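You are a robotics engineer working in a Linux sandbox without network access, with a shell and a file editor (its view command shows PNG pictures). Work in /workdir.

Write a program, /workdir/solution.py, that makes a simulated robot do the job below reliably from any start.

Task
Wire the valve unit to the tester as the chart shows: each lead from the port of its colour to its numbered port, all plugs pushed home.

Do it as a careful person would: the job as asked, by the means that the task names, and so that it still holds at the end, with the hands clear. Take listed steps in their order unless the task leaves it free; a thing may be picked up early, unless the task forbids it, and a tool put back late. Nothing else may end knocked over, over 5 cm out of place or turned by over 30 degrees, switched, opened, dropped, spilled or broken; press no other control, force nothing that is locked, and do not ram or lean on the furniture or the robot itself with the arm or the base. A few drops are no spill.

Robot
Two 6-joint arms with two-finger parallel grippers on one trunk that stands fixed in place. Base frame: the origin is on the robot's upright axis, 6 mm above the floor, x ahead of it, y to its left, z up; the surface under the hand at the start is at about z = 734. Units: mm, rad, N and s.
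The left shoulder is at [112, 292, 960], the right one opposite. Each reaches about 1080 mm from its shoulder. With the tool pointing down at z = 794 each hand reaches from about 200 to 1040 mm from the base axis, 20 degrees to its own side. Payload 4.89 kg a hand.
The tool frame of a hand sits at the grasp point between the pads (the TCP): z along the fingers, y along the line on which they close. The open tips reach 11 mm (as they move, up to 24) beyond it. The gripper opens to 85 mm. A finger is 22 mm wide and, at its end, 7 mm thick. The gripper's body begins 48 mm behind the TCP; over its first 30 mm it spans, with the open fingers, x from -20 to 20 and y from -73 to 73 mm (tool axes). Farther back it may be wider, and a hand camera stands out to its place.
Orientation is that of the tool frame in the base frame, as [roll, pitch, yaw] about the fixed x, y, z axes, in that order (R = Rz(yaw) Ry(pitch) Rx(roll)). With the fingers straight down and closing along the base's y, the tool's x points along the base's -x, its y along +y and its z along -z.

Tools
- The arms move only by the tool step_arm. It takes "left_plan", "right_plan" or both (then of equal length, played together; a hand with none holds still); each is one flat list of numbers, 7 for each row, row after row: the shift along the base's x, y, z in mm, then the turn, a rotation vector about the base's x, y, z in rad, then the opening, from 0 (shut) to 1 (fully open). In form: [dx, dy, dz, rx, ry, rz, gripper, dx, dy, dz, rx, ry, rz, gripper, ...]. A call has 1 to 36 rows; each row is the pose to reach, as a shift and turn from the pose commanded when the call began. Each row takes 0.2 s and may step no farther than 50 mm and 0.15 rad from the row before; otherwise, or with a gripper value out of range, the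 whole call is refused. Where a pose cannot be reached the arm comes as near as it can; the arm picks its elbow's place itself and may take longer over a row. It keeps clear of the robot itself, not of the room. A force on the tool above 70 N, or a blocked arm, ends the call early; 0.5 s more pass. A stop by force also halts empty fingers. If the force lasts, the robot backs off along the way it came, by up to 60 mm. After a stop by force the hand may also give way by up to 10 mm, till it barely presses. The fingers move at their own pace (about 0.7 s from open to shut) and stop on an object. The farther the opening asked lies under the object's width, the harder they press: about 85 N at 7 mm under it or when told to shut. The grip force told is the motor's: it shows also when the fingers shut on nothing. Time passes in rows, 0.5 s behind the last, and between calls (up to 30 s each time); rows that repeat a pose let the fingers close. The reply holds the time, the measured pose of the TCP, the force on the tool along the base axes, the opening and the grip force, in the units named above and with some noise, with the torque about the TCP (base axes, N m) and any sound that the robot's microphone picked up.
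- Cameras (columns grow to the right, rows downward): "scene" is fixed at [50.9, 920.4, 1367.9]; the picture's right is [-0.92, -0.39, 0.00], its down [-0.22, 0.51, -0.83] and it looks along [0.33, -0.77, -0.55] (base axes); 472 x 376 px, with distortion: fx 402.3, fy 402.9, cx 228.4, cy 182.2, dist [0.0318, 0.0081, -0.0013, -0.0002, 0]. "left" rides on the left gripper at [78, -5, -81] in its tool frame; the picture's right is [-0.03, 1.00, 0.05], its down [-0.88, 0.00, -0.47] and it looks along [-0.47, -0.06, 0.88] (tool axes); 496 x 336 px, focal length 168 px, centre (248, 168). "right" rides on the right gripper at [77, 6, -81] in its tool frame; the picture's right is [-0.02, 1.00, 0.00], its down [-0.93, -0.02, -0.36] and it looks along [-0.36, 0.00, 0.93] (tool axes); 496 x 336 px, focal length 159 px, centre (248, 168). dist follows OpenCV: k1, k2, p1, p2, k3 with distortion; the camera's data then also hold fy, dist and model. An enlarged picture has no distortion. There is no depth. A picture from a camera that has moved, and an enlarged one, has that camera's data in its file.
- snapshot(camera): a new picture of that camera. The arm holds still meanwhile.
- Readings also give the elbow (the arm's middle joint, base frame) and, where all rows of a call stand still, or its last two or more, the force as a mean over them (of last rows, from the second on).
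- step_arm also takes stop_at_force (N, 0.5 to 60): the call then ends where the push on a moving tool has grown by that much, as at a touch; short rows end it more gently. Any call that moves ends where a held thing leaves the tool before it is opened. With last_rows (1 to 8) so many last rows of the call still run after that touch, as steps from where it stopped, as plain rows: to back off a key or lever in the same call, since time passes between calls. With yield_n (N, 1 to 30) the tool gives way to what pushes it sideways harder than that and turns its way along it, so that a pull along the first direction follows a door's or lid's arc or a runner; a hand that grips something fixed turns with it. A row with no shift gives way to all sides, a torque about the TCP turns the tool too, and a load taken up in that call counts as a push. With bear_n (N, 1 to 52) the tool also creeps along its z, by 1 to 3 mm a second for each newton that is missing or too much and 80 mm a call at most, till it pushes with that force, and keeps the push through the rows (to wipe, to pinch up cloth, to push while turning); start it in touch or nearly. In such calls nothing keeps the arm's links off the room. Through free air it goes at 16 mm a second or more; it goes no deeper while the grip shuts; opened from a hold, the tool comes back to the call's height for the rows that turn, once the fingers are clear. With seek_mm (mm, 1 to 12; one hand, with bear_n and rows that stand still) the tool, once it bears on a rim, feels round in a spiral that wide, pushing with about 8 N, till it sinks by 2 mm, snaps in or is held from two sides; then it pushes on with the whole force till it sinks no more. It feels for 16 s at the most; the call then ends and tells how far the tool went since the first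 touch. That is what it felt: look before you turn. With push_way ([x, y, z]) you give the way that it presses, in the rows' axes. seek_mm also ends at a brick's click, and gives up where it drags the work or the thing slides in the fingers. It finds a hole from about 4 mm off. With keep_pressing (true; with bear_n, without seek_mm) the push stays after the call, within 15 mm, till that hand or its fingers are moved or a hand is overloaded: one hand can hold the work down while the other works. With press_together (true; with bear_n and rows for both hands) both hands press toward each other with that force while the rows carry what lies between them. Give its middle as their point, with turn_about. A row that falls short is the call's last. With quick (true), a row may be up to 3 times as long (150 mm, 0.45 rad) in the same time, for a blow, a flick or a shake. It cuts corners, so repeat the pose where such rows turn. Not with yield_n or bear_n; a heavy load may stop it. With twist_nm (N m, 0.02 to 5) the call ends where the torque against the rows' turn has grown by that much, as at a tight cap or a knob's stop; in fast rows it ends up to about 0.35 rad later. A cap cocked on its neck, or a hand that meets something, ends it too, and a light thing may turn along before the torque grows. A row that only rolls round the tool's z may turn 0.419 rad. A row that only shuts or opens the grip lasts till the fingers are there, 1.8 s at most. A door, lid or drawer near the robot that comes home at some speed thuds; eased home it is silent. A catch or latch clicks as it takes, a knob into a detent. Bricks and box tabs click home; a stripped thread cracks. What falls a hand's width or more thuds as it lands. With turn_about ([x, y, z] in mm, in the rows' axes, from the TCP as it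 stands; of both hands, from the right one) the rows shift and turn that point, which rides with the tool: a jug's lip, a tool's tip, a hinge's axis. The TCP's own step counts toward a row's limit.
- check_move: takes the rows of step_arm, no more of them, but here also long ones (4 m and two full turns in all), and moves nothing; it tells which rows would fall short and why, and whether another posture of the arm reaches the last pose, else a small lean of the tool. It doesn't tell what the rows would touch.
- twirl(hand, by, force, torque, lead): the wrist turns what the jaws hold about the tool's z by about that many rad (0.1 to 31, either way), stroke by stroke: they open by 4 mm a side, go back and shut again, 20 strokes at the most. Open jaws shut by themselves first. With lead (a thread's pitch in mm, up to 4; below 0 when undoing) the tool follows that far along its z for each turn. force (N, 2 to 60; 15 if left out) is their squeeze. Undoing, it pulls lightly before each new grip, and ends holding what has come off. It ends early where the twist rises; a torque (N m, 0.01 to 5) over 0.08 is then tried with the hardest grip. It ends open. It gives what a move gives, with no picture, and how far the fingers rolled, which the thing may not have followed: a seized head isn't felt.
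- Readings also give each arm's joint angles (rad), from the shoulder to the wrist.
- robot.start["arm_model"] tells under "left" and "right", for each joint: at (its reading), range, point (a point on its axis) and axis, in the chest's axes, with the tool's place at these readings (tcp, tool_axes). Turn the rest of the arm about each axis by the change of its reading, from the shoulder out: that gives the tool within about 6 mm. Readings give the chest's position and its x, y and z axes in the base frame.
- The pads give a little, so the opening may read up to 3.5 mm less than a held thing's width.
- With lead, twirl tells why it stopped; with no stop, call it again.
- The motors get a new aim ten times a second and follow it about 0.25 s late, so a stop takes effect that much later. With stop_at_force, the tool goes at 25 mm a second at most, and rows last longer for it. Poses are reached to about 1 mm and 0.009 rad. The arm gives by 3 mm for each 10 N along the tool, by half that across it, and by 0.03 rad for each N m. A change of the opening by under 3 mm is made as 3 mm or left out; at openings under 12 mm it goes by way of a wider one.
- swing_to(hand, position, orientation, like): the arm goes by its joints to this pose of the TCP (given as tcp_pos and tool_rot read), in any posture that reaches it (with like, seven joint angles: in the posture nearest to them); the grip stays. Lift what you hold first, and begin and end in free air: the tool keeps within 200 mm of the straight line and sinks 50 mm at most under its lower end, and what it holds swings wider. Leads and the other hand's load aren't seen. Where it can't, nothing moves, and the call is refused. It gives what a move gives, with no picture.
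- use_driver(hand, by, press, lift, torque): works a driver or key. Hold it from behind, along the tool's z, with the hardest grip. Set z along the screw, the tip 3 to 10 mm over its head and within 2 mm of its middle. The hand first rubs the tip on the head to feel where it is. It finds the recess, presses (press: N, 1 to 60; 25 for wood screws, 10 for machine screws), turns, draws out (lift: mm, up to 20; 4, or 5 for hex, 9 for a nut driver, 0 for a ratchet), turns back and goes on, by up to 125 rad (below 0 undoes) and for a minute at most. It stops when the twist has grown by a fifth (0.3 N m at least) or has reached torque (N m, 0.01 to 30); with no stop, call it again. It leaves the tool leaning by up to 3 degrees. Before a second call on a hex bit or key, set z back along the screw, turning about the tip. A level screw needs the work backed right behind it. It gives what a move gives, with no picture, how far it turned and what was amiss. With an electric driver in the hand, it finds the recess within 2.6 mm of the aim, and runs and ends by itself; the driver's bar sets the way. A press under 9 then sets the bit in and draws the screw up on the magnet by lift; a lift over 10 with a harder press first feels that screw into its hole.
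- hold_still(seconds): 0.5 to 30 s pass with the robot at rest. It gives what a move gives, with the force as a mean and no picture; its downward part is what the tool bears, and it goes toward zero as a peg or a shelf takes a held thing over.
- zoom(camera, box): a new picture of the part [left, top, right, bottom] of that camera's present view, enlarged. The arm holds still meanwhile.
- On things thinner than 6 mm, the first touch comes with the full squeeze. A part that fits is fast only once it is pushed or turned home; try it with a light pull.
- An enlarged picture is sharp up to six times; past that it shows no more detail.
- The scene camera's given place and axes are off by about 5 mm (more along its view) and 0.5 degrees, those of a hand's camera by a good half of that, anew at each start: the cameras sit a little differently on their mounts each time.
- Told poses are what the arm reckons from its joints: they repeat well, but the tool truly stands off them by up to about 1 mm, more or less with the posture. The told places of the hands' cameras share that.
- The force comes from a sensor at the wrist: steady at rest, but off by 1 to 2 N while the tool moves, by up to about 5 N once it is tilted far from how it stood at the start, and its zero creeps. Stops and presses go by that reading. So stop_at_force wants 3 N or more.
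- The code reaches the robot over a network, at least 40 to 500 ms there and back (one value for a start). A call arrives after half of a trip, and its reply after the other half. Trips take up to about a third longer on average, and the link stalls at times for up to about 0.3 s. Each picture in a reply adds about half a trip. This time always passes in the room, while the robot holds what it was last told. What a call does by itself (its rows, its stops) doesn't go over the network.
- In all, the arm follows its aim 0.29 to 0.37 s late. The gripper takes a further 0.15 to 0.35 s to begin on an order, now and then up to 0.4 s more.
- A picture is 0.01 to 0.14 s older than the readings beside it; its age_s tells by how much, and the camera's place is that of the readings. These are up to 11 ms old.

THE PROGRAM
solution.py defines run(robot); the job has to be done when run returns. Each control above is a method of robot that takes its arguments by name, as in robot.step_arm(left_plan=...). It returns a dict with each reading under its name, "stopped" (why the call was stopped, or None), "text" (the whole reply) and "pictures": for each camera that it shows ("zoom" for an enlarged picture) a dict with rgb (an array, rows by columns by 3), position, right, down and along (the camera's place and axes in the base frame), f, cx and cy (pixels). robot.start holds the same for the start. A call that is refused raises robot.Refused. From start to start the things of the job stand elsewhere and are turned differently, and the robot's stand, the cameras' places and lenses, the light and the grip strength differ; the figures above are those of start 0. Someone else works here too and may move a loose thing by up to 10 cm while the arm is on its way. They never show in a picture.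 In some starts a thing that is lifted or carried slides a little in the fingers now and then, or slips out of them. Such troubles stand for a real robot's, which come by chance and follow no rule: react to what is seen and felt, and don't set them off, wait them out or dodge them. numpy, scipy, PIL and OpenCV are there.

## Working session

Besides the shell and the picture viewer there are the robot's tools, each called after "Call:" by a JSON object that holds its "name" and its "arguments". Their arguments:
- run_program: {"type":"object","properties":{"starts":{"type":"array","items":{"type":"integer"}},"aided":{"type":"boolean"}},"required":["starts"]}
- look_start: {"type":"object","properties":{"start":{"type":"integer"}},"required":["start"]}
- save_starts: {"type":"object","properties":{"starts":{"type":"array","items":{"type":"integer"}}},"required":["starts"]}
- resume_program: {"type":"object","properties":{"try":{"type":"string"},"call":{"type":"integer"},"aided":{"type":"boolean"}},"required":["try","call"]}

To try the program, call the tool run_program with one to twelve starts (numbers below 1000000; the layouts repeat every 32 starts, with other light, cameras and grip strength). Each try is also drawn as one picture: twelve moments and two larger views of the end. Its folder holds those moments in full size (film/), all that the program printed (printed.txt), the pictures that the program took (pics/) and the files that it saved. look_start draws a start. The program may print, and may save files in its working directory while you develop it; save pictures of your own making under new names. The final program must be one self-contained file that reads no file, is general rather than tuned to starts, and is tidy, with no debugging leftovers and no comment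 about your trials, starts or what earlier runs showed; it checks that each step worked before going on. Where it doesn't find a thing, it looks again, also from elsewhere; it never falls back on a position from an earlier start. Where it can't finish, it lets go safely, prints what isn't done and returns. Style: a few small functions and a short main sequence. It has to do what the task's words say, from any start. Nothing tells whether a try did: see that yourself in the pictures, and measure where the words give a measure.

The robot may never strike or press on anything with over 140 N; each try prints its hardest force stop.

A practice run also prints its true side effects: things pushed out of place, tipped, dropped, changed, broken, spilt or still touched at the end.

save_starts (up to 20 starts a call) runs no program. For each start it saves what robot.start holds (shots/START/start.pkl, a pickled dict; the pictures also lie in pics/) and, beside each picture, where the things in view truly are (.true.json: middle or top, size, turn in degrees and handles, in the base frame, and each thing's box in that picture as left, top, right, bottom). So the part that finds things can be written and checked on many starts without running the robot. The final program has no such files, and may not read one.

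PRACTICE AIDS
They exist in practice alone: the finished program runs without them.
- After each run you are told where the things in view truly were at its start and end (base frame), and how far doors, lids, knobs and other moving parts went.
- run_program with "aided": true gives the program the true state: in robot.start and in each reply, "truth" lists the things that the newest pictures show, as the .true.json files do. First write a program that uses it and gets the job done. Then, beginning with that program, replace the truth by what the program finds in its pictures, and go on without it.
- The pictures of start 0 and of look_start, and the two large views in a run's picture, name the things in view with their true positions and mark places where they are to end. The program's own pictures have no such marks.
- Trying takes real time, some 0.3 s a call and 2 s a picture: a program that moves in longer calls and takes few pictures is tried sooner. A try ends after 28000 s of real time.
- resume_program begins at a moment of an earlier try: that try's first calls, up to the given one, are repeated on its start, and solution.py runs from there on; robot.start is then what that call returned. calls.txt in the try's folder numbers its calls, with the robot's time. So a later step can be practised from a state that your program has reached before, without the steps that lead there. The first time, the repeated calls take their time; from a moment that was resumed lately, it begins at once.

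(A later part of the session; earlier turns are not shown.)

```bash
cd /workdir && python3 lg.py runs/015_start*
```

```text
### runs/015_start11 

 t yellow #64 [-31. 157.] grasp cost 33 [1.22 0.3 -0.25] 21.0 -11 False; gap 15.5; draw out [-157. 129.]
ok:tg24 ok:vr24 
 t red #130 [-1. 337.] grasp cost 15 [1.12 -0.3 0.] 25.0 0 False; gap 15.1; draw out [-43. 383.]
ok:vg24 ok:tr24 ok:vy24 
 t yellow #220 [-196. 190.] grasp cost 199 [1.78 0. 0.] 23.0 0 True; grasp cost 0 [0.1 0. 0.] 0 0 False; slide [56.68 -16.92 0.] [-0.38 -0.05 -1.25]

 t yellow #237 [-192. 216.] grasp cost 252 [1.75 0. 0.] 21.0 -15 False; FAIL: the fingers met something on the way down.

 t yellow #250 [-192. 216.] grasp cost 255 [1.75 0. 0.] 21.0 -15 False; grasp cost 3 [0.1 0. 0.] 0 0 False; slide [22.84 47.11 0.] [0.25 -0.08 -1.35]
ok:tb24 ok:vb24 
 t purple #315 [-201. 234.] grasp cost 23 [1.75 0. 0.] 23.0 -15 False; gap 14.8; draw out [-229. 190.]
ok:vp24 ok:tp24 ok:ty24 All five leads are wired as the chart shows.
 inspect x1 last: -0.5/0.51 -0.2/0.51 -0.0/0.50 -0.0/0.54 -0.2/0.45 -0.2/0.54 -0.2/0.57 -0.2/0.59 -0.0/0.51 -0.2/0.51

### runs/015_start12 

 t green #64 [-138. 220.] grasp cost 15 [1.61 0. 0.] 25.0 15 False; gap 15.2; draw out [-199. 135.]
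ok:vg24 ok:tg36 ok:vr24 ok:tb24 ok:vb24 ok:vy24 ok:ty24 ok:tr24 
 t purple #275 [-237. 303.] grasp cost 14 [1.57 0. 0.] 25.0 -15 False; gap 15.2; draw out [-202. 270.]
ok:tp36 ok:vp24 All five leads are wired as the chart shows.
 inspect x1 last: -0.5/0.55 -0.2/0.47 -0.2/0.46 -0.0/0.44 0.2/0.37 -0.2/0.49 1.2/0.49 -0.2/0.51 -0.2/0.45 -0.5/0.47

### runs/015_start13 

 v red #70 [-41. -212.] grasp cost 26 [-1.47 0. 0.25] 21.0 -3 False; gap 16.1; draw out [-186. -148.]

 t yellow #88 [-23. 216.] grasp cost 0 [-0.03 0. 0.] 0 0 False; slide [-79.99 -0.96 0.] [-0.07 0.16 -1.3]
ok:tg24 ok:vg24 ok:vy24 ok:ty24 ok:vr24 ok:tp24 ok:vp24 ok:tr24 ok:vb24 ok:tb24 All five leads are wired as the chart shows.
 inspect x1 last: -0.8/0.52 -0.8/0.53 -0.8/0.48 -0.5/0.50 -0.8/0.41 -0.5/0.52 -0.5/0.52 -0.5/0.52 -0.5/0.48 -0.8/0.46

### runs/015_start15 

 t red #64 [-40. 172.] grasp cost 25 [0.7 0.3 0.] 23.0 -7 False; gap 14.8; draw out [-168. 132.]
ok:vy24 ok:vg24 ok:tg24 ok:vr24 ok:tb24 ok:ty24 ok:tr24 ok:vb24 
 t purple #274 [-274. 222.] grasp cost 14 [2.23 0.3 0.] 25.0 -3 False; gap 15.1; draw out [-205. 195.]
ok:tp24 ok:vp24 All five leads are wired as the chart shows.
 inspect x1 last: -0.0/0.52 -0.0/0.49 -0.0/0.53 -0.0/0.51 -0.0/0.44 -0.5/0.52 -0.5/0.56 -0.5/0.56 -0.5/0.54 -0.5/0.49

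### runs/015_start16 

 t red #64 [-59. 252.] grasp cost 27 [1.68 0. -0.25] 21.0 0 False; gap 20.3; FAIL: the fingers did not shut on the plug alone.

 t red #79 [-61. 252.] grasp cost 26 [1.71 -0.6 0.] 25.0 0 False; gap 15.2; draw out [-106. 258.]
ok:vr24 ok:tg24 ok:vg24 ok:vy24 ok:vp24 ok:tp24 ok:tr24 ok:ty24 ok:tb24 
 v blue #313 [-297. -359.] grasp cost 14 [-2.27 0.3 0.] 25.0 -3 False; gap 15.2; draw out [-205. -340.]
ok:vb24 All five leads are wired as the chart shows.
 inspect x1 last: -0.5/0.54 -0.5/0.52 -0.5/0.48 -0.5/0.53 -0.8/0.43 -0.2/0.50 -0.2/0.55 -0.2/0.57 -0.2/0.53 -0.5/0.50

### runs/015_start17 

 v yellow #64 [-45. -281.] grasp cost 21 [-1.4 -0.6 0.] 25.0 5 False; gap 15.0; draw out [-148. -272.]
ok:tg48 ok:vy48 ok:ty48 ok:vg48 ok:vr48 ok:tr48 ok:tb48 ok:vb48 
 t purple #290 [-232. 338.] grasp cost 24 [1.64 -0.6 0.] 25.0 15 False; gap 15.0; draw out [-146. 358.]
ok:tp48 ok:vp48 All five leads are wired as the chart shows.
 inspect x1 last: -0.5/0.50 -0.2/0.50 -0.2/0.49 -0.0/0.55 -0.2/0.43 -0.8/0.49 -0.5/0.48 -0.2/0.50 -0.2/0.45 -0.8/0.48

### runs/015_start34 

 t yellow #70 [-21. 218.] grasp cost 37 [1.22 0.6 -0.25] 21.0 -11 False; gap 16.4; draw out [-96. 160.]
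ok:vy24 ok:ty24 ok:tg24 ok:vg24 ok:vr24 ok:tr24 ok:vb24 ok:tb24 ok:tp24 
 v purple #304 [-301. -305.] grasp cost 18 [-1.78 0.3 0.] 25.0 -7 False; gap 15.0; draw out [-238. -254.]
ok:vp24 All five leads are wired as the chart shows.
 inspect x1 last: -0.2/0.48 -0.8/0.51 -0.5/0.48 -0.5/0.50 -0.5/0.41 -0.8/0.52 -0.5/0.53 -0.2/0.56 -0.5/0.49 -0.5/0.55

### runs/015_start40 
ok:vr36 ok:vy48 ok:tr48 ok:ty48 ok:tg48 ok:vg48 ok:tp48 ok:vp48 ok:vb48 ok:tb36 All five leads are wired as the chart shows.
 inspect x1 last: -0.8/0.56 -0.5/0.44 -0.8/0.43 -0.2/0.50 -0.5/0.39 -0.2/0.51 -0.2/0.50 -0.0/0.58 -0.2/0.52 -0.2/0.46
```

```bash
cd /workdir && cat build.sh && wc -l src/*.py && cat src/a_core.py
```

```text
#!/bin/bash
# dev build (logs to log.txt, rec.pkl) by default; "final" strips the #DBG lines
cd /workdir
if [ "$1" = final ]; then cat src/[a-e]_*.py | grep -v '#DBG' > solution.py; else cat src/[a-e]_*.py src/dev.py > solution.py; fi
python3 -m py_compile solution.py
  247 src/a_core.py
  185 src/b_survey.py
  153 src/c_plugs.py
  283 src/d_act.py
   30 src/dev.py
   37 src/e_main.py
   16 src/t1.py
  951 total
"""Wires the valve unit to the tester as the chart shows. Units: mm, rad, N."""
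import functools
import itertools
from collections import Counter, namedtuple

import cv2
import numpy as np
from scipy import ndimage
from scipy.optimize import least_squares, minimize
from scipy.signal import find_peaks
from scipy.spatial.transform import Rotation

UP = np.array([0.0, 0.0, 1.0])
FINGERS_DOWN = np.diag([-1.0, 1.0, -1.0])
HUES = {"red": 0, "yellow": 48, "green": 138, "blue": 224, "purple": 280, "teal": 186}
LEADS = ("red", "yellow", "green", "blue", "purple")
BENCH_GUESS = 740.0     # only aims the first pictures; the height is measured after that
TRAVEL = 140.0          # TCP height over the bench that clears units and plugs
TIPS = 24.5             # fingertips beyond the TCP when nearly shut
WRIST = 275.0           # from the fingertips up to the wrist
WRIST_OFFSET = 133.0    # of the wrist from the arm's plane
NEAREST = 272.0         # how near the wrist may come to the arm's column
GIVE = 0.36             # of the hand under a push, in mm for each newton
MOST_TRIES = 12         # goes at one port
SOCKET_RADII = (3.4, 7.0, 9.7)
HALF_LENGTH, HALF_WIDTH, PIN, CORD = 15.0, 7.5, 9.0, 4.5    # a plug's body, its pin, the cord's thickness
SIGNS = np.array(list(itertools.product((-1, 1), repeat=3)))
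# The edges of a plug's left half as seen from above and behind: nose, top, boot, cord and ribs.
PLUG_EDGES = [[(12, 0, 7.5), (12, 4.5, 7.5), (12, 7.5, 4.5)], [(12, 4.5, 7.5), (-12, 4.5, 7.5), (-15, 4.5, 4.5)],
              [(-15, 0, 5.25), (-15, 2.6, 4.55), (-15, 4.55, 2.6), (-15, 5.25, 0), (-27, 3, 0)],
              [(-27, 0, 2.1), (-27, 1.5, 1.5), (-27, 2.1, 0)],
              *([(x, 4.8, 7.6), (x, 6.6, 7.6)] for x in (-10.2, -9.3, -6.1, -5.2, -2.05, -1.15, 2.05, 2.95))]
# Solid blocks (from, to) round a unit's middle port: into the unit, leftward, up from the bench.
BLOCKS = {"tester": [((0, -136, 0), (115, 136, 91)), ((30, -158, 0), (80, 158, 20))],
          "valve unit": [((0, -118, 0), (60, 118, 70)), ((18, -120, 0), (60, 120, 90)),
                         ((2, -128, 0), (65, 128, 36)), ((-10, -147, 0), (75, 147, 7))]}
# Ways to take hold: the hand's roll, the fingertips' height over the bench, their play on each side.
HOLDS = ((0, 1.5, 5), (0, 1.5, 3), (0, 5.5, 4), (0, 8.5, 3), (0.25, 6, 3), (-0.25, 6, 3))

Plug = namedtuple("Plug", "colour place yaw score")
Grasp = namedtuple("Grasp", "cost place angles opening along ready")


class Failed(Exception):
    """A step did not work out."""


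# ---------------------------------------------------------------- geometry

def unit(v):
    return v / np.linalg.norm(v)


def wrap(angle):
    return (angle + np.pi) % (2 * np.pi) - np.pi


def heading(yaw):
    return np.array([np.cos(yaw), np.sin(yaw), 0.0])


def attitude(yaw, pitch=0.0, roll=0.0):
    """Columns: forward, left and up of a thing with this yaw, nose-up pitch and roll."""
    return Rotation.from_euler("ZYX", [yaw, -pitch, roll]).as_matrix()


def box(middle, yaw, reach):
    """The corners of an upright box."""
    return middle + (SIGNS * reach) @ attitude(yaw).T


def triangulate(eyes, points):
    """The point nearest to the sight lines from eyes through points."""
    across = [np.eye(3) - np.outer(unit(p - e), unit(p - e)) for e, p in zip(eyes, points)]
    return np.linalg.solve(sum(across), sum(m @ e for m, e in zip(across, eyes)))


def even_row(points):
    """The evenly spaced row nearest to the ordered points, and their misfit in steps."""
    index = np.arange(len(points))
    step, first = np.polyfit(index, np.array(points), 1)
    row = first + np.outer(index, step)
    return row, np.linalg.norm(row - points, axis=1).max() / max(np.linalg.norm(step), 1e-6)


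# ---------------------------------------------------------------- pictures

def colour_mask(rgb, name, saturation=0.36, rivals=()):
    """Where the picture is coloured, and nearer in hue to this colour than to any other or rival."""
    hue, sat, value = cv2.split(cv2.cvtColor(rgb, cv2.COLOR_RGB2HSV))
    off = np.abs((hue[..., None] - [*HUES.values(), *rivals] + 180) % 360 - 180)
    return (off.argmin(-1) == list(HUES).index(name)) & (sat > saturation) & (sat * value > 0.06)


def edge_field(rgb, blur):
    """For each pixel a complex number: the edge's strength (0 to 1) at twice the angle of its normal."""
    smooth = cv2.GaussianBlur(np.sqrt(rgb), (0, 0), blur)
    edges = ((np.gradient(smooth, axis=0) + 1j * np.gradient(smooth, axis=1)) ** 2).sum(-1)
    return edges / (np.abs(edges) + 0.25 * np.percentile(np.abs(edges), 90) + 1e-9)


class View:
    """A white-balanced picture with its camera: eye, and axes (rows: right, down, along)."""

    def __init__(self, picture, gains, shift, turn):
        self.rgb = (picture["rgb"] * gains / 255).astype(np.float32)
        told = np.array([picture["right"], picture["down"], picture["along"]])
        self.eye = picture["position"] + shift @ told
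        self.axes = Rotation.from_rotvec(turn).as_matrix() @ told
        self.f, self.centre = picture["f"], np.array([picture["cx"], picture["cy"]]) - 0.5

    def project(self, points):
        q = (points - self.eye) @ self.axes.T
        return self.centre + self.f * q[..., :2] / np.maximum(q[..., 2:], 1.0)


class Sheet:
    """A view redrawn true to scale on a plane: rows run along u and columns along v."""

    def __init__(self, view, middle, u, v, reach, grain):
        self.u, self.v, self.grain = u, v, grain
        a, b = (np.arange(-r, r + grain / 2, grain) for r in reach)
        self.points = middle + a[:, None, None] * u + b[None, :, None] * v
        self.rgb = cv2.remap(view.rgb, view.project(self.points).astype(np.float32), None, cv2.INTER_LINEAR)

    def point(self, row, column):
        return self.points[0, 0] + self.grain * (row * self.u + column * self.v)

    def sample(self, image, points, outside=0.0):
        at = (points - self.points[0, 0]) @ np.array([self.u, self.v]).T / self.grain
        return ndimage.map_coordinates(image.astype(np.float32), np.moveaxis(at, -1, 0), order=1, cval=outside)

    def thick_parts(self, mask, thickness):
        size = int(thickness / self.grain) | 1
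        disc = cv2.getStructuringElement(cv2.MORPH_ELLIPSE, (size, size))
        return cv2.morphologyEx(mask.astype(np.uint8), cv2.MORPH_OPEN, disc)

    def blobs(self, mask, least, most, thickness=0.0):
        """Middles of the patches with an area in this range, largest first, thin parts left out."""
        _, _, stats, middles = cv2.connectedComponentsWithStats(self.thick_parts(mask, thickness))
        areas = stats[:, cv2.CC_STAT_AREA] * self.grain ** 2
        return [self.point(*middles[i, ::-1]) for i in np.argsort(-areas) if i and least < areas[i] < most]


def level_sheet(view, middle, yaw, reach, grain):
    return Sheet(view, middle, heading(yaw), heading(yaw + np.pi / 2), reach, grain)


# ---------------------------------------------------------------- one arm with its camera

class Hand:
    def __init__(self, robot, side):
        self.robot, self.side, self.reply, self.heard = robot, side, robot.start, ""
        self.sign = 1 if side == "left" else -1
        self.aim, self.angles, self.opening = self.read("tcp_pos"), self.read_angles(), 85.0
        self.column = np.add(robot.start["arm_model"][side]["point"][0], robot.start["chest position"])
        picture = robot.start["pictures"][side]
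        frame = attitude(*self.angles)
        self.lens = (picture["position"] - self.aim) @ frame
        self.lens_axes = np.array([picture["right"], picture["down"], picture["along"]]) @ frame
        self.f, self.size = picture["f"], np.array(picture["rgb"].shape[1::-1])
        self.shift, self.turn, self.gains = np.zeros(3), np.zeros(3), np.ones(3)

    def read(self, name):
        return np.array(self.reply[f"{self.side}_{name}"], float)

    def nearest_yaw(self, yaw, place):
        """The heading nearest to this one that the wrist can turn to at a place."""
        dx, dy, _ = place - self.column
        arm = np.arctan2(dy, dx) + self.sign * np.arcsin(WRIST_OFFSET / max(self.radius(place), NEAREST))
        return arm + np.clip(wrap(yaw - arm), -2.97, 2.97)

    def read_angles(self):
        frame = Rotation.from_euler("xyz", self.read("tool_rot")).as_matrix() @ FINGERS_DOWN
        yaw, pitch, roll = Rotation.from_matrix(frame).as_euler("ZYX")
        arm = -self.sign * self.read("joint angles")[0]
        return np.array([arm + wrap(yaw - arm), -pitch, roll])

    def plan(self, poses):
        back = attitude(*self.angles).T
        rows = [[*(p[:3] - self.aim), *Rotation.from_matrix(attitude(*p[3:]) @ back).as_rotvec(), self.opening / 85]
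                for p in poses]
        return {f"{self.side}_plan": np.ravel(rows).tolist()}

    def move(self, place=None, angles=None, opening=None, step=40.0, rest=1, **options):
        """Goes straight to a pose (angles: yaw, pitch, roll). False if it was stopped or fell short."""
        self.opening = self.opening if opening is None else opening
        start = np.r_[self.aim, self.angles]
        goal = np.r_[self.aim if place is None else place, self.angles if angles is None else angles]
        count = int(max(np.linalg.norm((goal - start)[:3]) / step, np.abs(goal - start)[3:].sum() / 0.14)) + 1
        poses = list(np.linspace(start, goal, count + 1)[1:]) + [goal] * rest
        self.heard = ""
        for first in range(0, len(poses), 22):
            part = poses[first:first + 22]
            self.reply = self.robot.step_arm(**self.plan(part), **options)
            self.heard += self.reply.get("heard", "")
            self.aim, self.angles = part[-1][:3], part[-1][3:]
            off = self.read("tcp_pos") - self.aim
            loaded = np.linalg.norm(self.read("ft_force")) > 4
            if self.reply["stopped"] or "out of reach" in self.reply["text"] or (np.linalg.norm(off) > 4 and not loaded):
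                self.aim, self.angles = self.read("tcp_pos"), self.read_angles()
                return False
            if not loaded:
                self.aim = self.aim + 0.25 * off
                self.angles = self.angles + 0.25 * (self.read_angles() - self.angles)
        return True

    def reaches(self, places, angles):
        return "short by" not in self.robot.check_move(**self.plan([np.r_[place, angles] for place in places]))["text"]

    def radius(self, points):
        """The distance from the column that the arm stands on."""
        return np.linalg.norm((points - self.column)[..., :2], axis=-1)

    def hover(self, place, angles):
        """Opens the hand and takes it as near to a place over the bench as the arm's column allows."""
        outward = (place - self.column) * (1, 1, 0) * max(0.0, 240 / self.radius(place) - 1)
        self.move(place + outward, angles, 85, rest=2)

    def grip(self, opening):
        """Sets the jaws and gives the gap that they came to."""
        self.move(opening=opening)
        return float(self.read("finger_gap"))

    def peer(self, point, distance, angles, slant=0.4):
        """Brings the camera this far from a point, seen at a slant from the fingers' direction."""
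        sight = distance * np.array([np.sin(slant), 0.0, -np.cos(slant)])
        return self.move(point - attitude(*angles) @ (self.lens + sight), angles, rest=2)

    def look(self, points=None):
        """A picture enlarged so that it just holds the points."""
        low, high = np.zeros(2), self.size
        if points is not None:
            q = ((points - self.read("tcp_pos")) @ attitude(*self.read_angles()) - self.lens) @ self.lens_axes.T
            pixels = np.clip(self.size / 2 + self.f * q[:, :2] / np.maximum(q[:, 2:], 1.0), 0, self.size)
            half = self.size / 2 * np.clip((np.ptp(pixels, axis=0) / self.size).max(), 1 / 6, 1)
            middle = np.clip((pixels.min(0) + pixels.max(0)) / 2, half, self.size - half)
            low, high = middle - half, middle + half
        reply = self.robot.zoom(camera=self.side, box=[int(round(x)) for x in (*low, *high)])
        return View(reply["pictures"]["zoom"], self.gains, self.shift, self.turn)

    def balance_white(self, rgb):
        """Takes the prevailing tone of a picture, that of the bench, as grey from now on."""
        pixels = rgb[rgb.min(-1) > 0.15]
        self.gains = self.gains / np.median(pixels / pixels.mean(1, keepdims=True), axis=0)
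```

```bash
cd /workdir && cat src/b_survey.py
```

```text
# ---------------------------------------------------------------- the units and the chart

def row_yaw(row):
    """The heading into a unit whose row runs from left to right."""
    along = row[0] - row[-1]
    return np.arctan2(-along[0], along[1])


def best_row(choices, direction, limit):
    """Of some sets of five points, the most even row: its order along the direction, and its points."""
    rows = []
    for points in map(np.array, choices):
        order = np.argsort(points @ direction)
        rows.append((even_row(points[order])[1], order, points[order]))
    misfit, order, points = min(rows, key=lambda row: row[0], default=(np.inf, None, None))
    return (order, points) if misfit < limit else None


def spot_tester(hand):
    """Roughly where the middle of the teal tester is."""
    home = hand.aim
    hand.balance_white(hand.look().rgb[:hand.size[1] // 2])
    for shift in ((0, 0, 0), (-80, 120, 0), (60, -60, 0), (-150, 0, 0)):
        hand.move(home + shift, (0, 0.2, 0))
        sheet = level_sheet(hand.look(), np.array([700.0, 250.0, BENCH_GUESS + 80]), 0.0, (450, 600), 3.0)
        teal = ndimage.binary_closing(colour_mask(sheet.rgb, "teal", 0.3), iterations=3)
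        found = sheet.blobs(ndimage.binary_fill_holes(teal), 10000, 80000, 25)
        if found:
            return found[0]
    raise Failed("the tester was not found")


def see_labels(sheet):
    """The white number labels on the tester's top."""
    teal = colour_mask(sheet.rgb, "teal", 0.22)
    if not teal.any():
        return None
    white = ndimage.binary_fill_holes(teal) & ~teal & (sheet.rgb.min(-1) > np.median(sheet.rgb[teal].max(-1)))
    labels = sheet.blobs(ndimage.binary_fill_holes(ndimage.binary_closing(white, iterations=3)), 350, 1300, 12)
    return best_row(itertools.combinations(labels[:10], 5), -sheet.v, 0.1)


def see_caps(sheet):
    """The coloured caps on the valve unit, told apart from its orange connectors."""
    caps = [sheet.blobs(colour_mask(sheet.rgb, colour, 0.3, rivals=(28,)), 200, 1000, 12)[:4] for colour in LEADS]
    return best_row(itertools.product(*caps), -sheet.v, 0.2)


def locate_row(hand, middle, yaw, see):
    """Places a row of five marks on top of a unit from two sides. Gives their order and points."""
    eyes, rows = [], []
    for ahead, aside in ((0, 60), (0, -60), (-50, 0), (30, 130), (30, -130), (-80, 80)):
        hand.peer(middle + attitude(yaw) @ (ahead, aside, 0), 260, (yaw, 0, 0), slant=0.3)
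        view = hand.look(box(middle, yaw, (90, 190, 0)))
        found = see(level_sheet(view, middle, yaw, (110, 220), 1.0))
        if found:
            eyes.append(view.eye)
            rows.append(found[1])
        if len(rows) == 2:
            return found[0], np.array([triangulate(eyes, pair) for pair in zip(*rows)])
    raise Failed("the marks on a unit were not found")


def see_socket(view, near, yaw, search=10.0):
    """The middle of the concentric rings of a socket near a point on a unit's face, or None."""
    sheet = Sheet(view, near, UP, heading(yaw + np.pi / 2), (search + 12, search + 12), 0.25)
    edges = edge_field(sheet.rgb, 1.0)
    offsets = np.arange(-12, 12.1, 0.25)
    offsets = offsets[:, None] + 1j * offsets
    rings = sum(np.exp(-2 * (np.abs(offsets) - r) ** 2) / r for r in SOCKET_RADII)
    kernel = rings * np.exp(2j * np.angle(offsets)) / rings.sum()
    score = sum(cv2.matchTemplate(part(edges).astype(np.float32), part(kernel).astype(np.float32), cv2.TM_CCORR)
                for part in (np.real, np.imag))
    if score.max() < 0.25:
        return None
    return sheet.point(*np.add(ndimage.center_of_mass(np.maximum(score - 0.85 * score.max(), 0)), 48))


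def fit_sockets(sightings, guess):
    """The sockets' places and the error of the camera's mount (shift, turn) that best explain the sightings."""
    def misses(x):
        shift, turn, ports = x[:3], Rotation.from_rotvec(x[3:6]).as_matrix(), x[6:].reshape(-1, 3)
        off = [np.cross(turn @ (view.axes @ (ports[i] - view.eye) - shift), unit(view.axes @ (seen - view.eye)))
               for view, i, seen in sightings]
        return np.r_[np.ravel(off) / 0.2, shift / 3.0, x[3:6] / 0.005]

    fit = least_squares(misses, np.r_[np.zeros(6), guess.ravel()], loss="soft_l1", x_scale="jac")
    return fit.x[6:].reshape(-1, 3), fit.x[:3], fit.x[3:6], 0.2 * np.percentile(np.abs(fit.fun), 90)


def measure_ports(hand, guess):
    """Looks at a row of sockets with the hand turned many ways; that also corrects its camera's mount."""
    yaw, sightings = row_yaw(guess), []
    whole = [(range(5), 225, 0.47, turn) for turn in ((0, 0.35, 0), (0.7, 0.35, 0), (-0.7, 0.35, 0), (0, 0.3, 0.4), (0, 0.3, -0.4))]
    for farther in (0, 25):
        for which, distance, slant, turn in whole + [([i], 185, 0.7, (0, 0, 0)) for i in (0, 4)]:
            middle = guess[which].mean(0)
            hand.peer(middle, distance + farther, np.add(turn, (yaw, 0, 0)), slant)
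            view = hand.look(box(middle, yaw, (0, 24 * len(which), 25)))
            seen = [(view, i, see_socket(view, guess[i], yaw)) for i in which]
            sightings += [s for s in seen if s[2] is not None]
        if np.bincount([s[1] for s in sightings], minlength=5).min() >= 4:
            ports, shift, turn, miss = fit_sockets(sightings, guess)
            row, misfit = even_row(ports)
            if miss < 0.6 and misfit < 0.02:
                hand.shift, hand.turn = shift, turn
                return row
    raise Failed("the sockets of a unit could not be measured")


def see_chart(sheet):
    """The colours from the top down, as most upright cuts meet them in five evenly spaced lines, or None."""
    tints = [np.ptp(sheet.rgb, axis=-1) * colour_mask(sheet.rgb, colour, 0.15) for colour in LEADS]
    tints = ndimage.gaussian_filter(tints, np.divide((0, 5, 6), sheet.grain))
    votes = Counter()
    for cut in np.moveaxis(tints, 2, 0)[::2]:
        lines = [find_peaks(tint, prominence=0.03)[0][:5, None] for tint in cut]
        found = best_row(itertools.product(*lines), [-1], 0.13)
        if found and np.ptp(found[1]) * sheet.grain > 80:
            votes[tuple(LEADS[i] for i in found[0])] += 1
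    print('chart', [(''.join(c[0] for c in k), v) for k, v in votes.items()])  #DBG
    return next((order for order, count in votes.most_common(1) if count >= max(10, 0.7 * sum(votes.values()))), None)


def read_chart(hand, middle, yaw):
    """The leads' colours in rows 1 to 5 of the chart behind the units, once two looks agree on them."""
    frame, face, readings = attitude(yaw), attitude(yaw, 1.05), []
    for aside, back, tilt in ((-60, 40, 1.0), (-160, 20, 1.0), (40, 20, 1.0), (-100, 0, 0.8), (-220, 0, 0.8), (20, 0, 0.8)):
        hand.move(middle + frame @ (-back, aside, 250), (yaw, tilt, 0), rest=2)
        order = see_chart(Sheet(hand.look(), middle + frame @ (250, 0, 130), face[:, 0], face[:, 1], (220, 450), 2.0))
        if order and order in readings:
            return order
        readings.append(order)
    raise Failed("the chart could not be read")


class Port:
    def __init__(self, owner, hand, colour, place, yaw):
        self.owner, self.hand, self.colour, self.place, self.yaw = owner, hand, colour, place, yaw
        self.home, self.tries, self.misses = False, 0, 0


class Bench:
    """The work place. Its middle is on the bench top between the units, in line with their faces."""

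    def __init__(self, robot):
        self.hands = left, right = Hand(robot, "left"), Hand(robot, "right")
        for hand in self.hands:
            hand.balance_white(hand.look().rgb[:hand.size[1] // 2])
        _, labels = locate_row(left, spot_tester(left), 0.0, see_labels)
        tester = measure_ports(left, labels + attitude(row_yaw(labels)) @ (-20, 0, -31))
        self.yaw = row_yaw(tester)
        self.frame = attitude(self.yaw)
        self.middle = tester[-1] + self.frame @ (0, -70, -56)
        self.park(left)
        order, caps = locate_row(right, tester[-1] + self.frame @ (35, -240, 25), self.yaw, see_caps)
        valve = measure_ports(right, np.c_[(caps - 34 * heading(row_yaw(caps)))[:, :2], tester[:, 2]])
        chart = read_chart(right, (tester[-1] + valve[0]) / 2, self.yaw)
        self.park(right)
        self.rows = {"tester": tester, "valve unit": valve}
        self.ports = [Port("tester", left, colour, place, self.yaw) for colour, place in zip(chart, tester)]
        self.ports += [Port("valve unit", right, LEADS[i], place, row_yaw(valve)) for i, place in zip(order, valve)]
        self.top = {hand: self.middle[2] for hand in self.hands}
        self.sheets, self.plugs = {}, []

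    def local(self, points):
        return (points - self.middle) @ self.frame

    def park(self, hand, back=150, out=300):
        if hand.aim[2] < self.middle[2] + TRAVEL - 10:
            hand.move(np.r_[hand.aim[:2], self.middle[2] + TRAVEL], rest=0)
        hand.hover(self.middle + self.frame @ (-back, hand.sign * out, 300), (self.yaw, -0.08, 0))

    def room(self, points):
        """How far each point is from the units and from the plugs that sit in them."""
        gaps = []
        for owner, row in self.rows.items():
            frame, foot = attitude(row_yaw(row)), np.r_[row[2, :2], self.middle[2]]
            taken = [(p.place - foot) @ frame for p in self.ports if p.home and p.owner == owner]
            at = (points - foot) @ frame
            for low, high in BLOCKS[owner] + [(p - (60, 8, 14), p + (0, 8, 8)) for p in taken]:
                gaps.append(np.linalg.norm(at - np.clip(at, low, high), axis=-1))
        return np.min(gaps, axis=0)
```

```bash
cd /workdir && cat src/c_plugs.py
```

```text
# ---------------------------------------------------------------- finding plugs

def dark_mask(rgb):
    value = rgb.max(-1)
    return (value > 0) & (value < 0.5 * np.percentile(value, 80)) & (np.ptp(rgb, axis=-1) < 0.1)


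def match_plug(view, colour, near, grain):
    """Matches a plug's top view (coloured body, black boot, then cord) near a point."""
    sheet = level_sheet(view, near, 0.0, (60, 60), grain)
    own, dark = (mask.astype(np.float32) for mask in (colour_mask(sheet.rgb, colour), dark_mask(sheet.rgb)))
    offsets = np.arange(-40, 40 + grain / 2, grain)
    offsets = offsets[:, None] + 1j * offsets

    def match(yaw):
        turned = offsets * np.exp(-1j * yaw)

        def patch(start, end, half):
            inside = np.minimum.reduce([turned.real - start, end - turned.real, half - np.abs(turned.imag)])
            return np.clip(0.5 + inside / 4, 0, 1).astype(np.float32)

        body = patch(-HALF_LENGTH, HALF_LENGTH, HALF_WIDTH)
        coloured = 1.6 * body - 0.6 * patch(-HALF_LENGTH - 7, HALF_LENGTH + 7, HALF_WIDTH + 5) + patch(-39, -30, 3)
        score = cv2.matchTemplate(own, coloured, cv2.TM_CCORR) + cv2.matchTemplate(dark, patch(-28, -16, 3.5), cv2.TM_CCORR)
        at = np.unravel_index(score.argmax(), score.shape)
        return Plug(colour, sheet.point(*np.add(at, len(offsets) // 2)), yaw, score.max() / body.sum())

    rough = max(map(match, np.radians(np.arange(-180, 180, 12))), key=lambda plug: plug.score)
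    return max(map(match, rough.yaw + np.radians(np.arange(-8, 9, 2))), key=lambda plug: plug.score)


def see_plugs(bench, view, sheet, colour):
    """The loose plugs of a colour on a sheet of the bench top, leaving out where the units hide it."""
    plugs = []
    for near in sheet.blobs(colour_mask(sheet.rgb, colour), 70, 4000, 8):
        if bench.room(np.linspace(near + 2 * UP, view.eye, 150)).min() > 0 and bench.local(near)[0] < 120:
            plugs.append(match_plug(view, colour, near, sheet.grain))
    return [plug for plug in plugs if plug.score > 0.45]


def survey(bench, back=150, out=300):
    """Each hand looks over its half of the bench; notes the loose plugs."""
    plugs = []
    for hand in bench.hands:
        bench.park(hand, back, out)
    for hand in bench.hands:
        middle = bench.middle + bench.frame @ (-back - 10, hand.sign * (out - 30), HALF_WIDTH)
        view = hand.look(box(middle, bench.yaw, (200, 290, 0)))
        bench.sheets[hand] = sheet = level_sheet(view, middle, bench.yaw, (240, 310), 1.0)
        hand.balance_white(level_sheet(view, middle, bench.yaw, (120, 200), 4.0).rgb)
        plugs += [plug for colour in LEADS for plug in see_plugs(bench, view, sheet, colour)]
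    bench.plugs = []
    for plug in sorted(plugs, key=lambda plug: -plug.score):
        same = [p for p in bench.plugs if p.colour == plug.colour]
        wanted = sum(port.colour == plug.colour and not port.home for port in bench.ports)
        if len(same) < wanted and all(np.linalg.norm(p.place - plug.place) > 25 for p in same):
            bench.plugs.append(plug)


def other_end(bench, plug):
    """Where the lead's other plug is, if that is known."""
    ends = [port.place for port in bench.ports if port.home and port.colour == plug.colour]
    ends = ends or [p.place for p in bench.plugs if p.colour == plug.colour]
    return max(ends, key=lambda end: np.linalg.norm(end - plug.place), default=plug.place)


def choose_next(bench):
    """The open port and loose plug to join next: plugs under the ports first, then so that cords drag and cover least."""
    def cost(pair):
        port, plug = pair
        end, bend = other_end(bench, plug), port.place - 130 * heading(port.yaw)
        cord = np.vstack([np.linspace(port.place, bend, 14), np.linspace(bend, (bend + end) / 2, 25)])[:, :2]
        covered = sum(np.linalg.norm(cord - p.place[:2], axis=1).min() < 45 for p in bench.plugs if p is not plug)
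        ahead, aside, _ = bench.local(plug.place)
        drag = max(0.0, np.linalg.norm(end - port.place) - 500)
        urgent = bench.room(plug.place + 48 * UP) < 66 and abs(aside) < 310 and port.tries < 6
        doubt = 150 * (port.tries // 2) + 3000 * (plug.score < 0.77)
        return 300 * covered + 2 * drag - ahead + max(0.0, abs(aside) - 280) - 2000 * urgent + doubt

    pairs = []
    for port in (port for port in bench.ports if not port.home and port.tries < MOST_TRIES):
        plugs = [plug for plug in bench.plugs if plug.colour == port.colour]
        if plugs:
            plug = max(plugs, key=lambda p: port.hand.sign * bench.local(p.place)[1])
            unseen = sum(p.colour == port.colour and not p.home for p in bench.ports) > len(plugs)
            if not unseen or port.hand.sign * bench.local(plug.place)[1] > 0:
                pairs.append((port, plug))
    return min(pairs, key=cost, default=None)


def look_close(bench, hand, plug):
    """Finds the plug again from right above it, following it if it has been moved."""
    for _ in range(4):
        yaw = hand.nearest_yaw(plug.yaw, plug.place)
        hand.hover(np.r_[(plug.place + 40 * heading(yaw))[:2], bench.top[hand] + TRAVEL], (yaw, 0, 0))
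        view = hand.look(box(plug.place - 35 * heading(yaw), yaw, (100, 110, 0)))
        sheet = level_sheet(view, plug.place, yaw, (160, 160), 0.5)
        found = see_plugs(bench, view, sheet, plug.colour)
        if not found:
            break
        before, plug = plug, max(found, key=lambda p: p.score - np.linalg.norm(p.place - plug.place) / 200)
        if np.linalg.norm(plug.place - before.place) < 20 and np.cos(plug.yaw - before.yaw) > 0.8:
            return plug, sheet
    raise Failed("the plug is no longer where it was seen")


def plug_edges():
    """Points on the edges of a plug, and the edges' directions there."""
    lines = [np.array(line) * (1, side, 1) for line in PLUG_EDGES for side in (1, -1)]
    pieces = [(a, b, int(np.linalg.norm(b - a) / 0.9) + 1) for line in lines for a, b in zip(line, line[1:])]
    return np.moveaxis([(a + (b - a) * (i + 0.5) / n, unit(b - a)) for a, b, n in pieces for i in range(n)], 1, 0)


def match_edges(view, edges, middle, frame, shifts):
    """How well a plug at this middle and attitude, moved by each of the shifts, fits the edges in a view."""
    points, directions = plug_edges() @ frame.T
    slant = np.angle((view.project(middle + points + directions) - view.project(middle + points)) @ (1, 1j))
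    pixels = view.project(middle + points + shifts[..., None, :])
    return (ndimage.map_coordinates(edges, (pixels[..., 1], pixels[..., 0]), order=1) * np.exp(2j * slant)).real.mean(-1)


def see_held(hand, expected):
    """The held plug's middle from the TCP (forward, left, up) and its pitch."""
    frame = attitude(*hand.read_angles())
    view = hand.look(box(hand.read("tcp_pos") + frame @ (expected - (7, 0, 0)), hand.angles[0], (27, 12, 9)))
    middle = view.eye - hand.shift @ view.axes + frame @ (expected - hand.lens)
    edges, ways = edge_field(view.rgb, 1.2), np.array([(1, 0, 0), (0, 1, 0), unit(expected - hand.lens)])

    def match(shifts, pitch):
        return match_edges(view, edges, middle, frame @ attitude(0, pitch), shifts @ ways @ frame.T)

    shifts = np.array(list(itertools.product(np.arange(-12, 8, 0.4), np.arange(-1.6, 1.7, 0.4), (-5, 0, 5, 10))))
    pitches = np.arange(-0.4, 0.41, 0.04)
    i, j = divmod(np.argmax([match(shifts, pitch) for pitch in pitches]), len(shifts))
    corners = np.r_[shifts[j], pitches[i]] + np.eye(5, 4) * (0.3, 0.3, 2, 0.03)
    fit = minimize(lambda x: -match(x[:3], x[3]), corners[-1], method="Nelder-Mead", options={"initial_simplex": corners})
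    print('held', expected + fit.x[:3] @ ways, 'off', fit.x, round(-fit.fun, 2))  #DBG
    if -fit.fun < 0.5:
        raise Failed("the plug does not sit square in the fingers")
    return expected + fit.x[:3] @ ways, fit.x[3]


def see_seated(view, port):
    """How far the plug in a port stands out from home, or None if no plug of its colour is in it."""
    frame = attitude(port.yaw)
    seat = port.place - HALF_LENGTH * frame[:, 0]
    shifts = np.array(list(itertools.product(np.arange(-PIN - 2, 2, 0.25), np.arange(-1.5, 1.6, 0.25), [0])))
    scores = match_edges(view, edge_field(view.rgb, 0.7), seat, frame, shifts @ frame.T)
    coloured = colour_mask(level_sheet(view, seat + frame @ (-4, 0, 5), port.yaw, (7, 3), 1.0).rgb, port.colour).mean()
    print('inspect', port.colour[0], '%.1f %.1f %.2f' % (-shifts[scores.argmax(), 0], coloured, scores.max()))  #DBG
    return -shifts[scores.argmax(), 0] if coloured > 0.5 and (port.home or scores.max() > 0.3) else None
```

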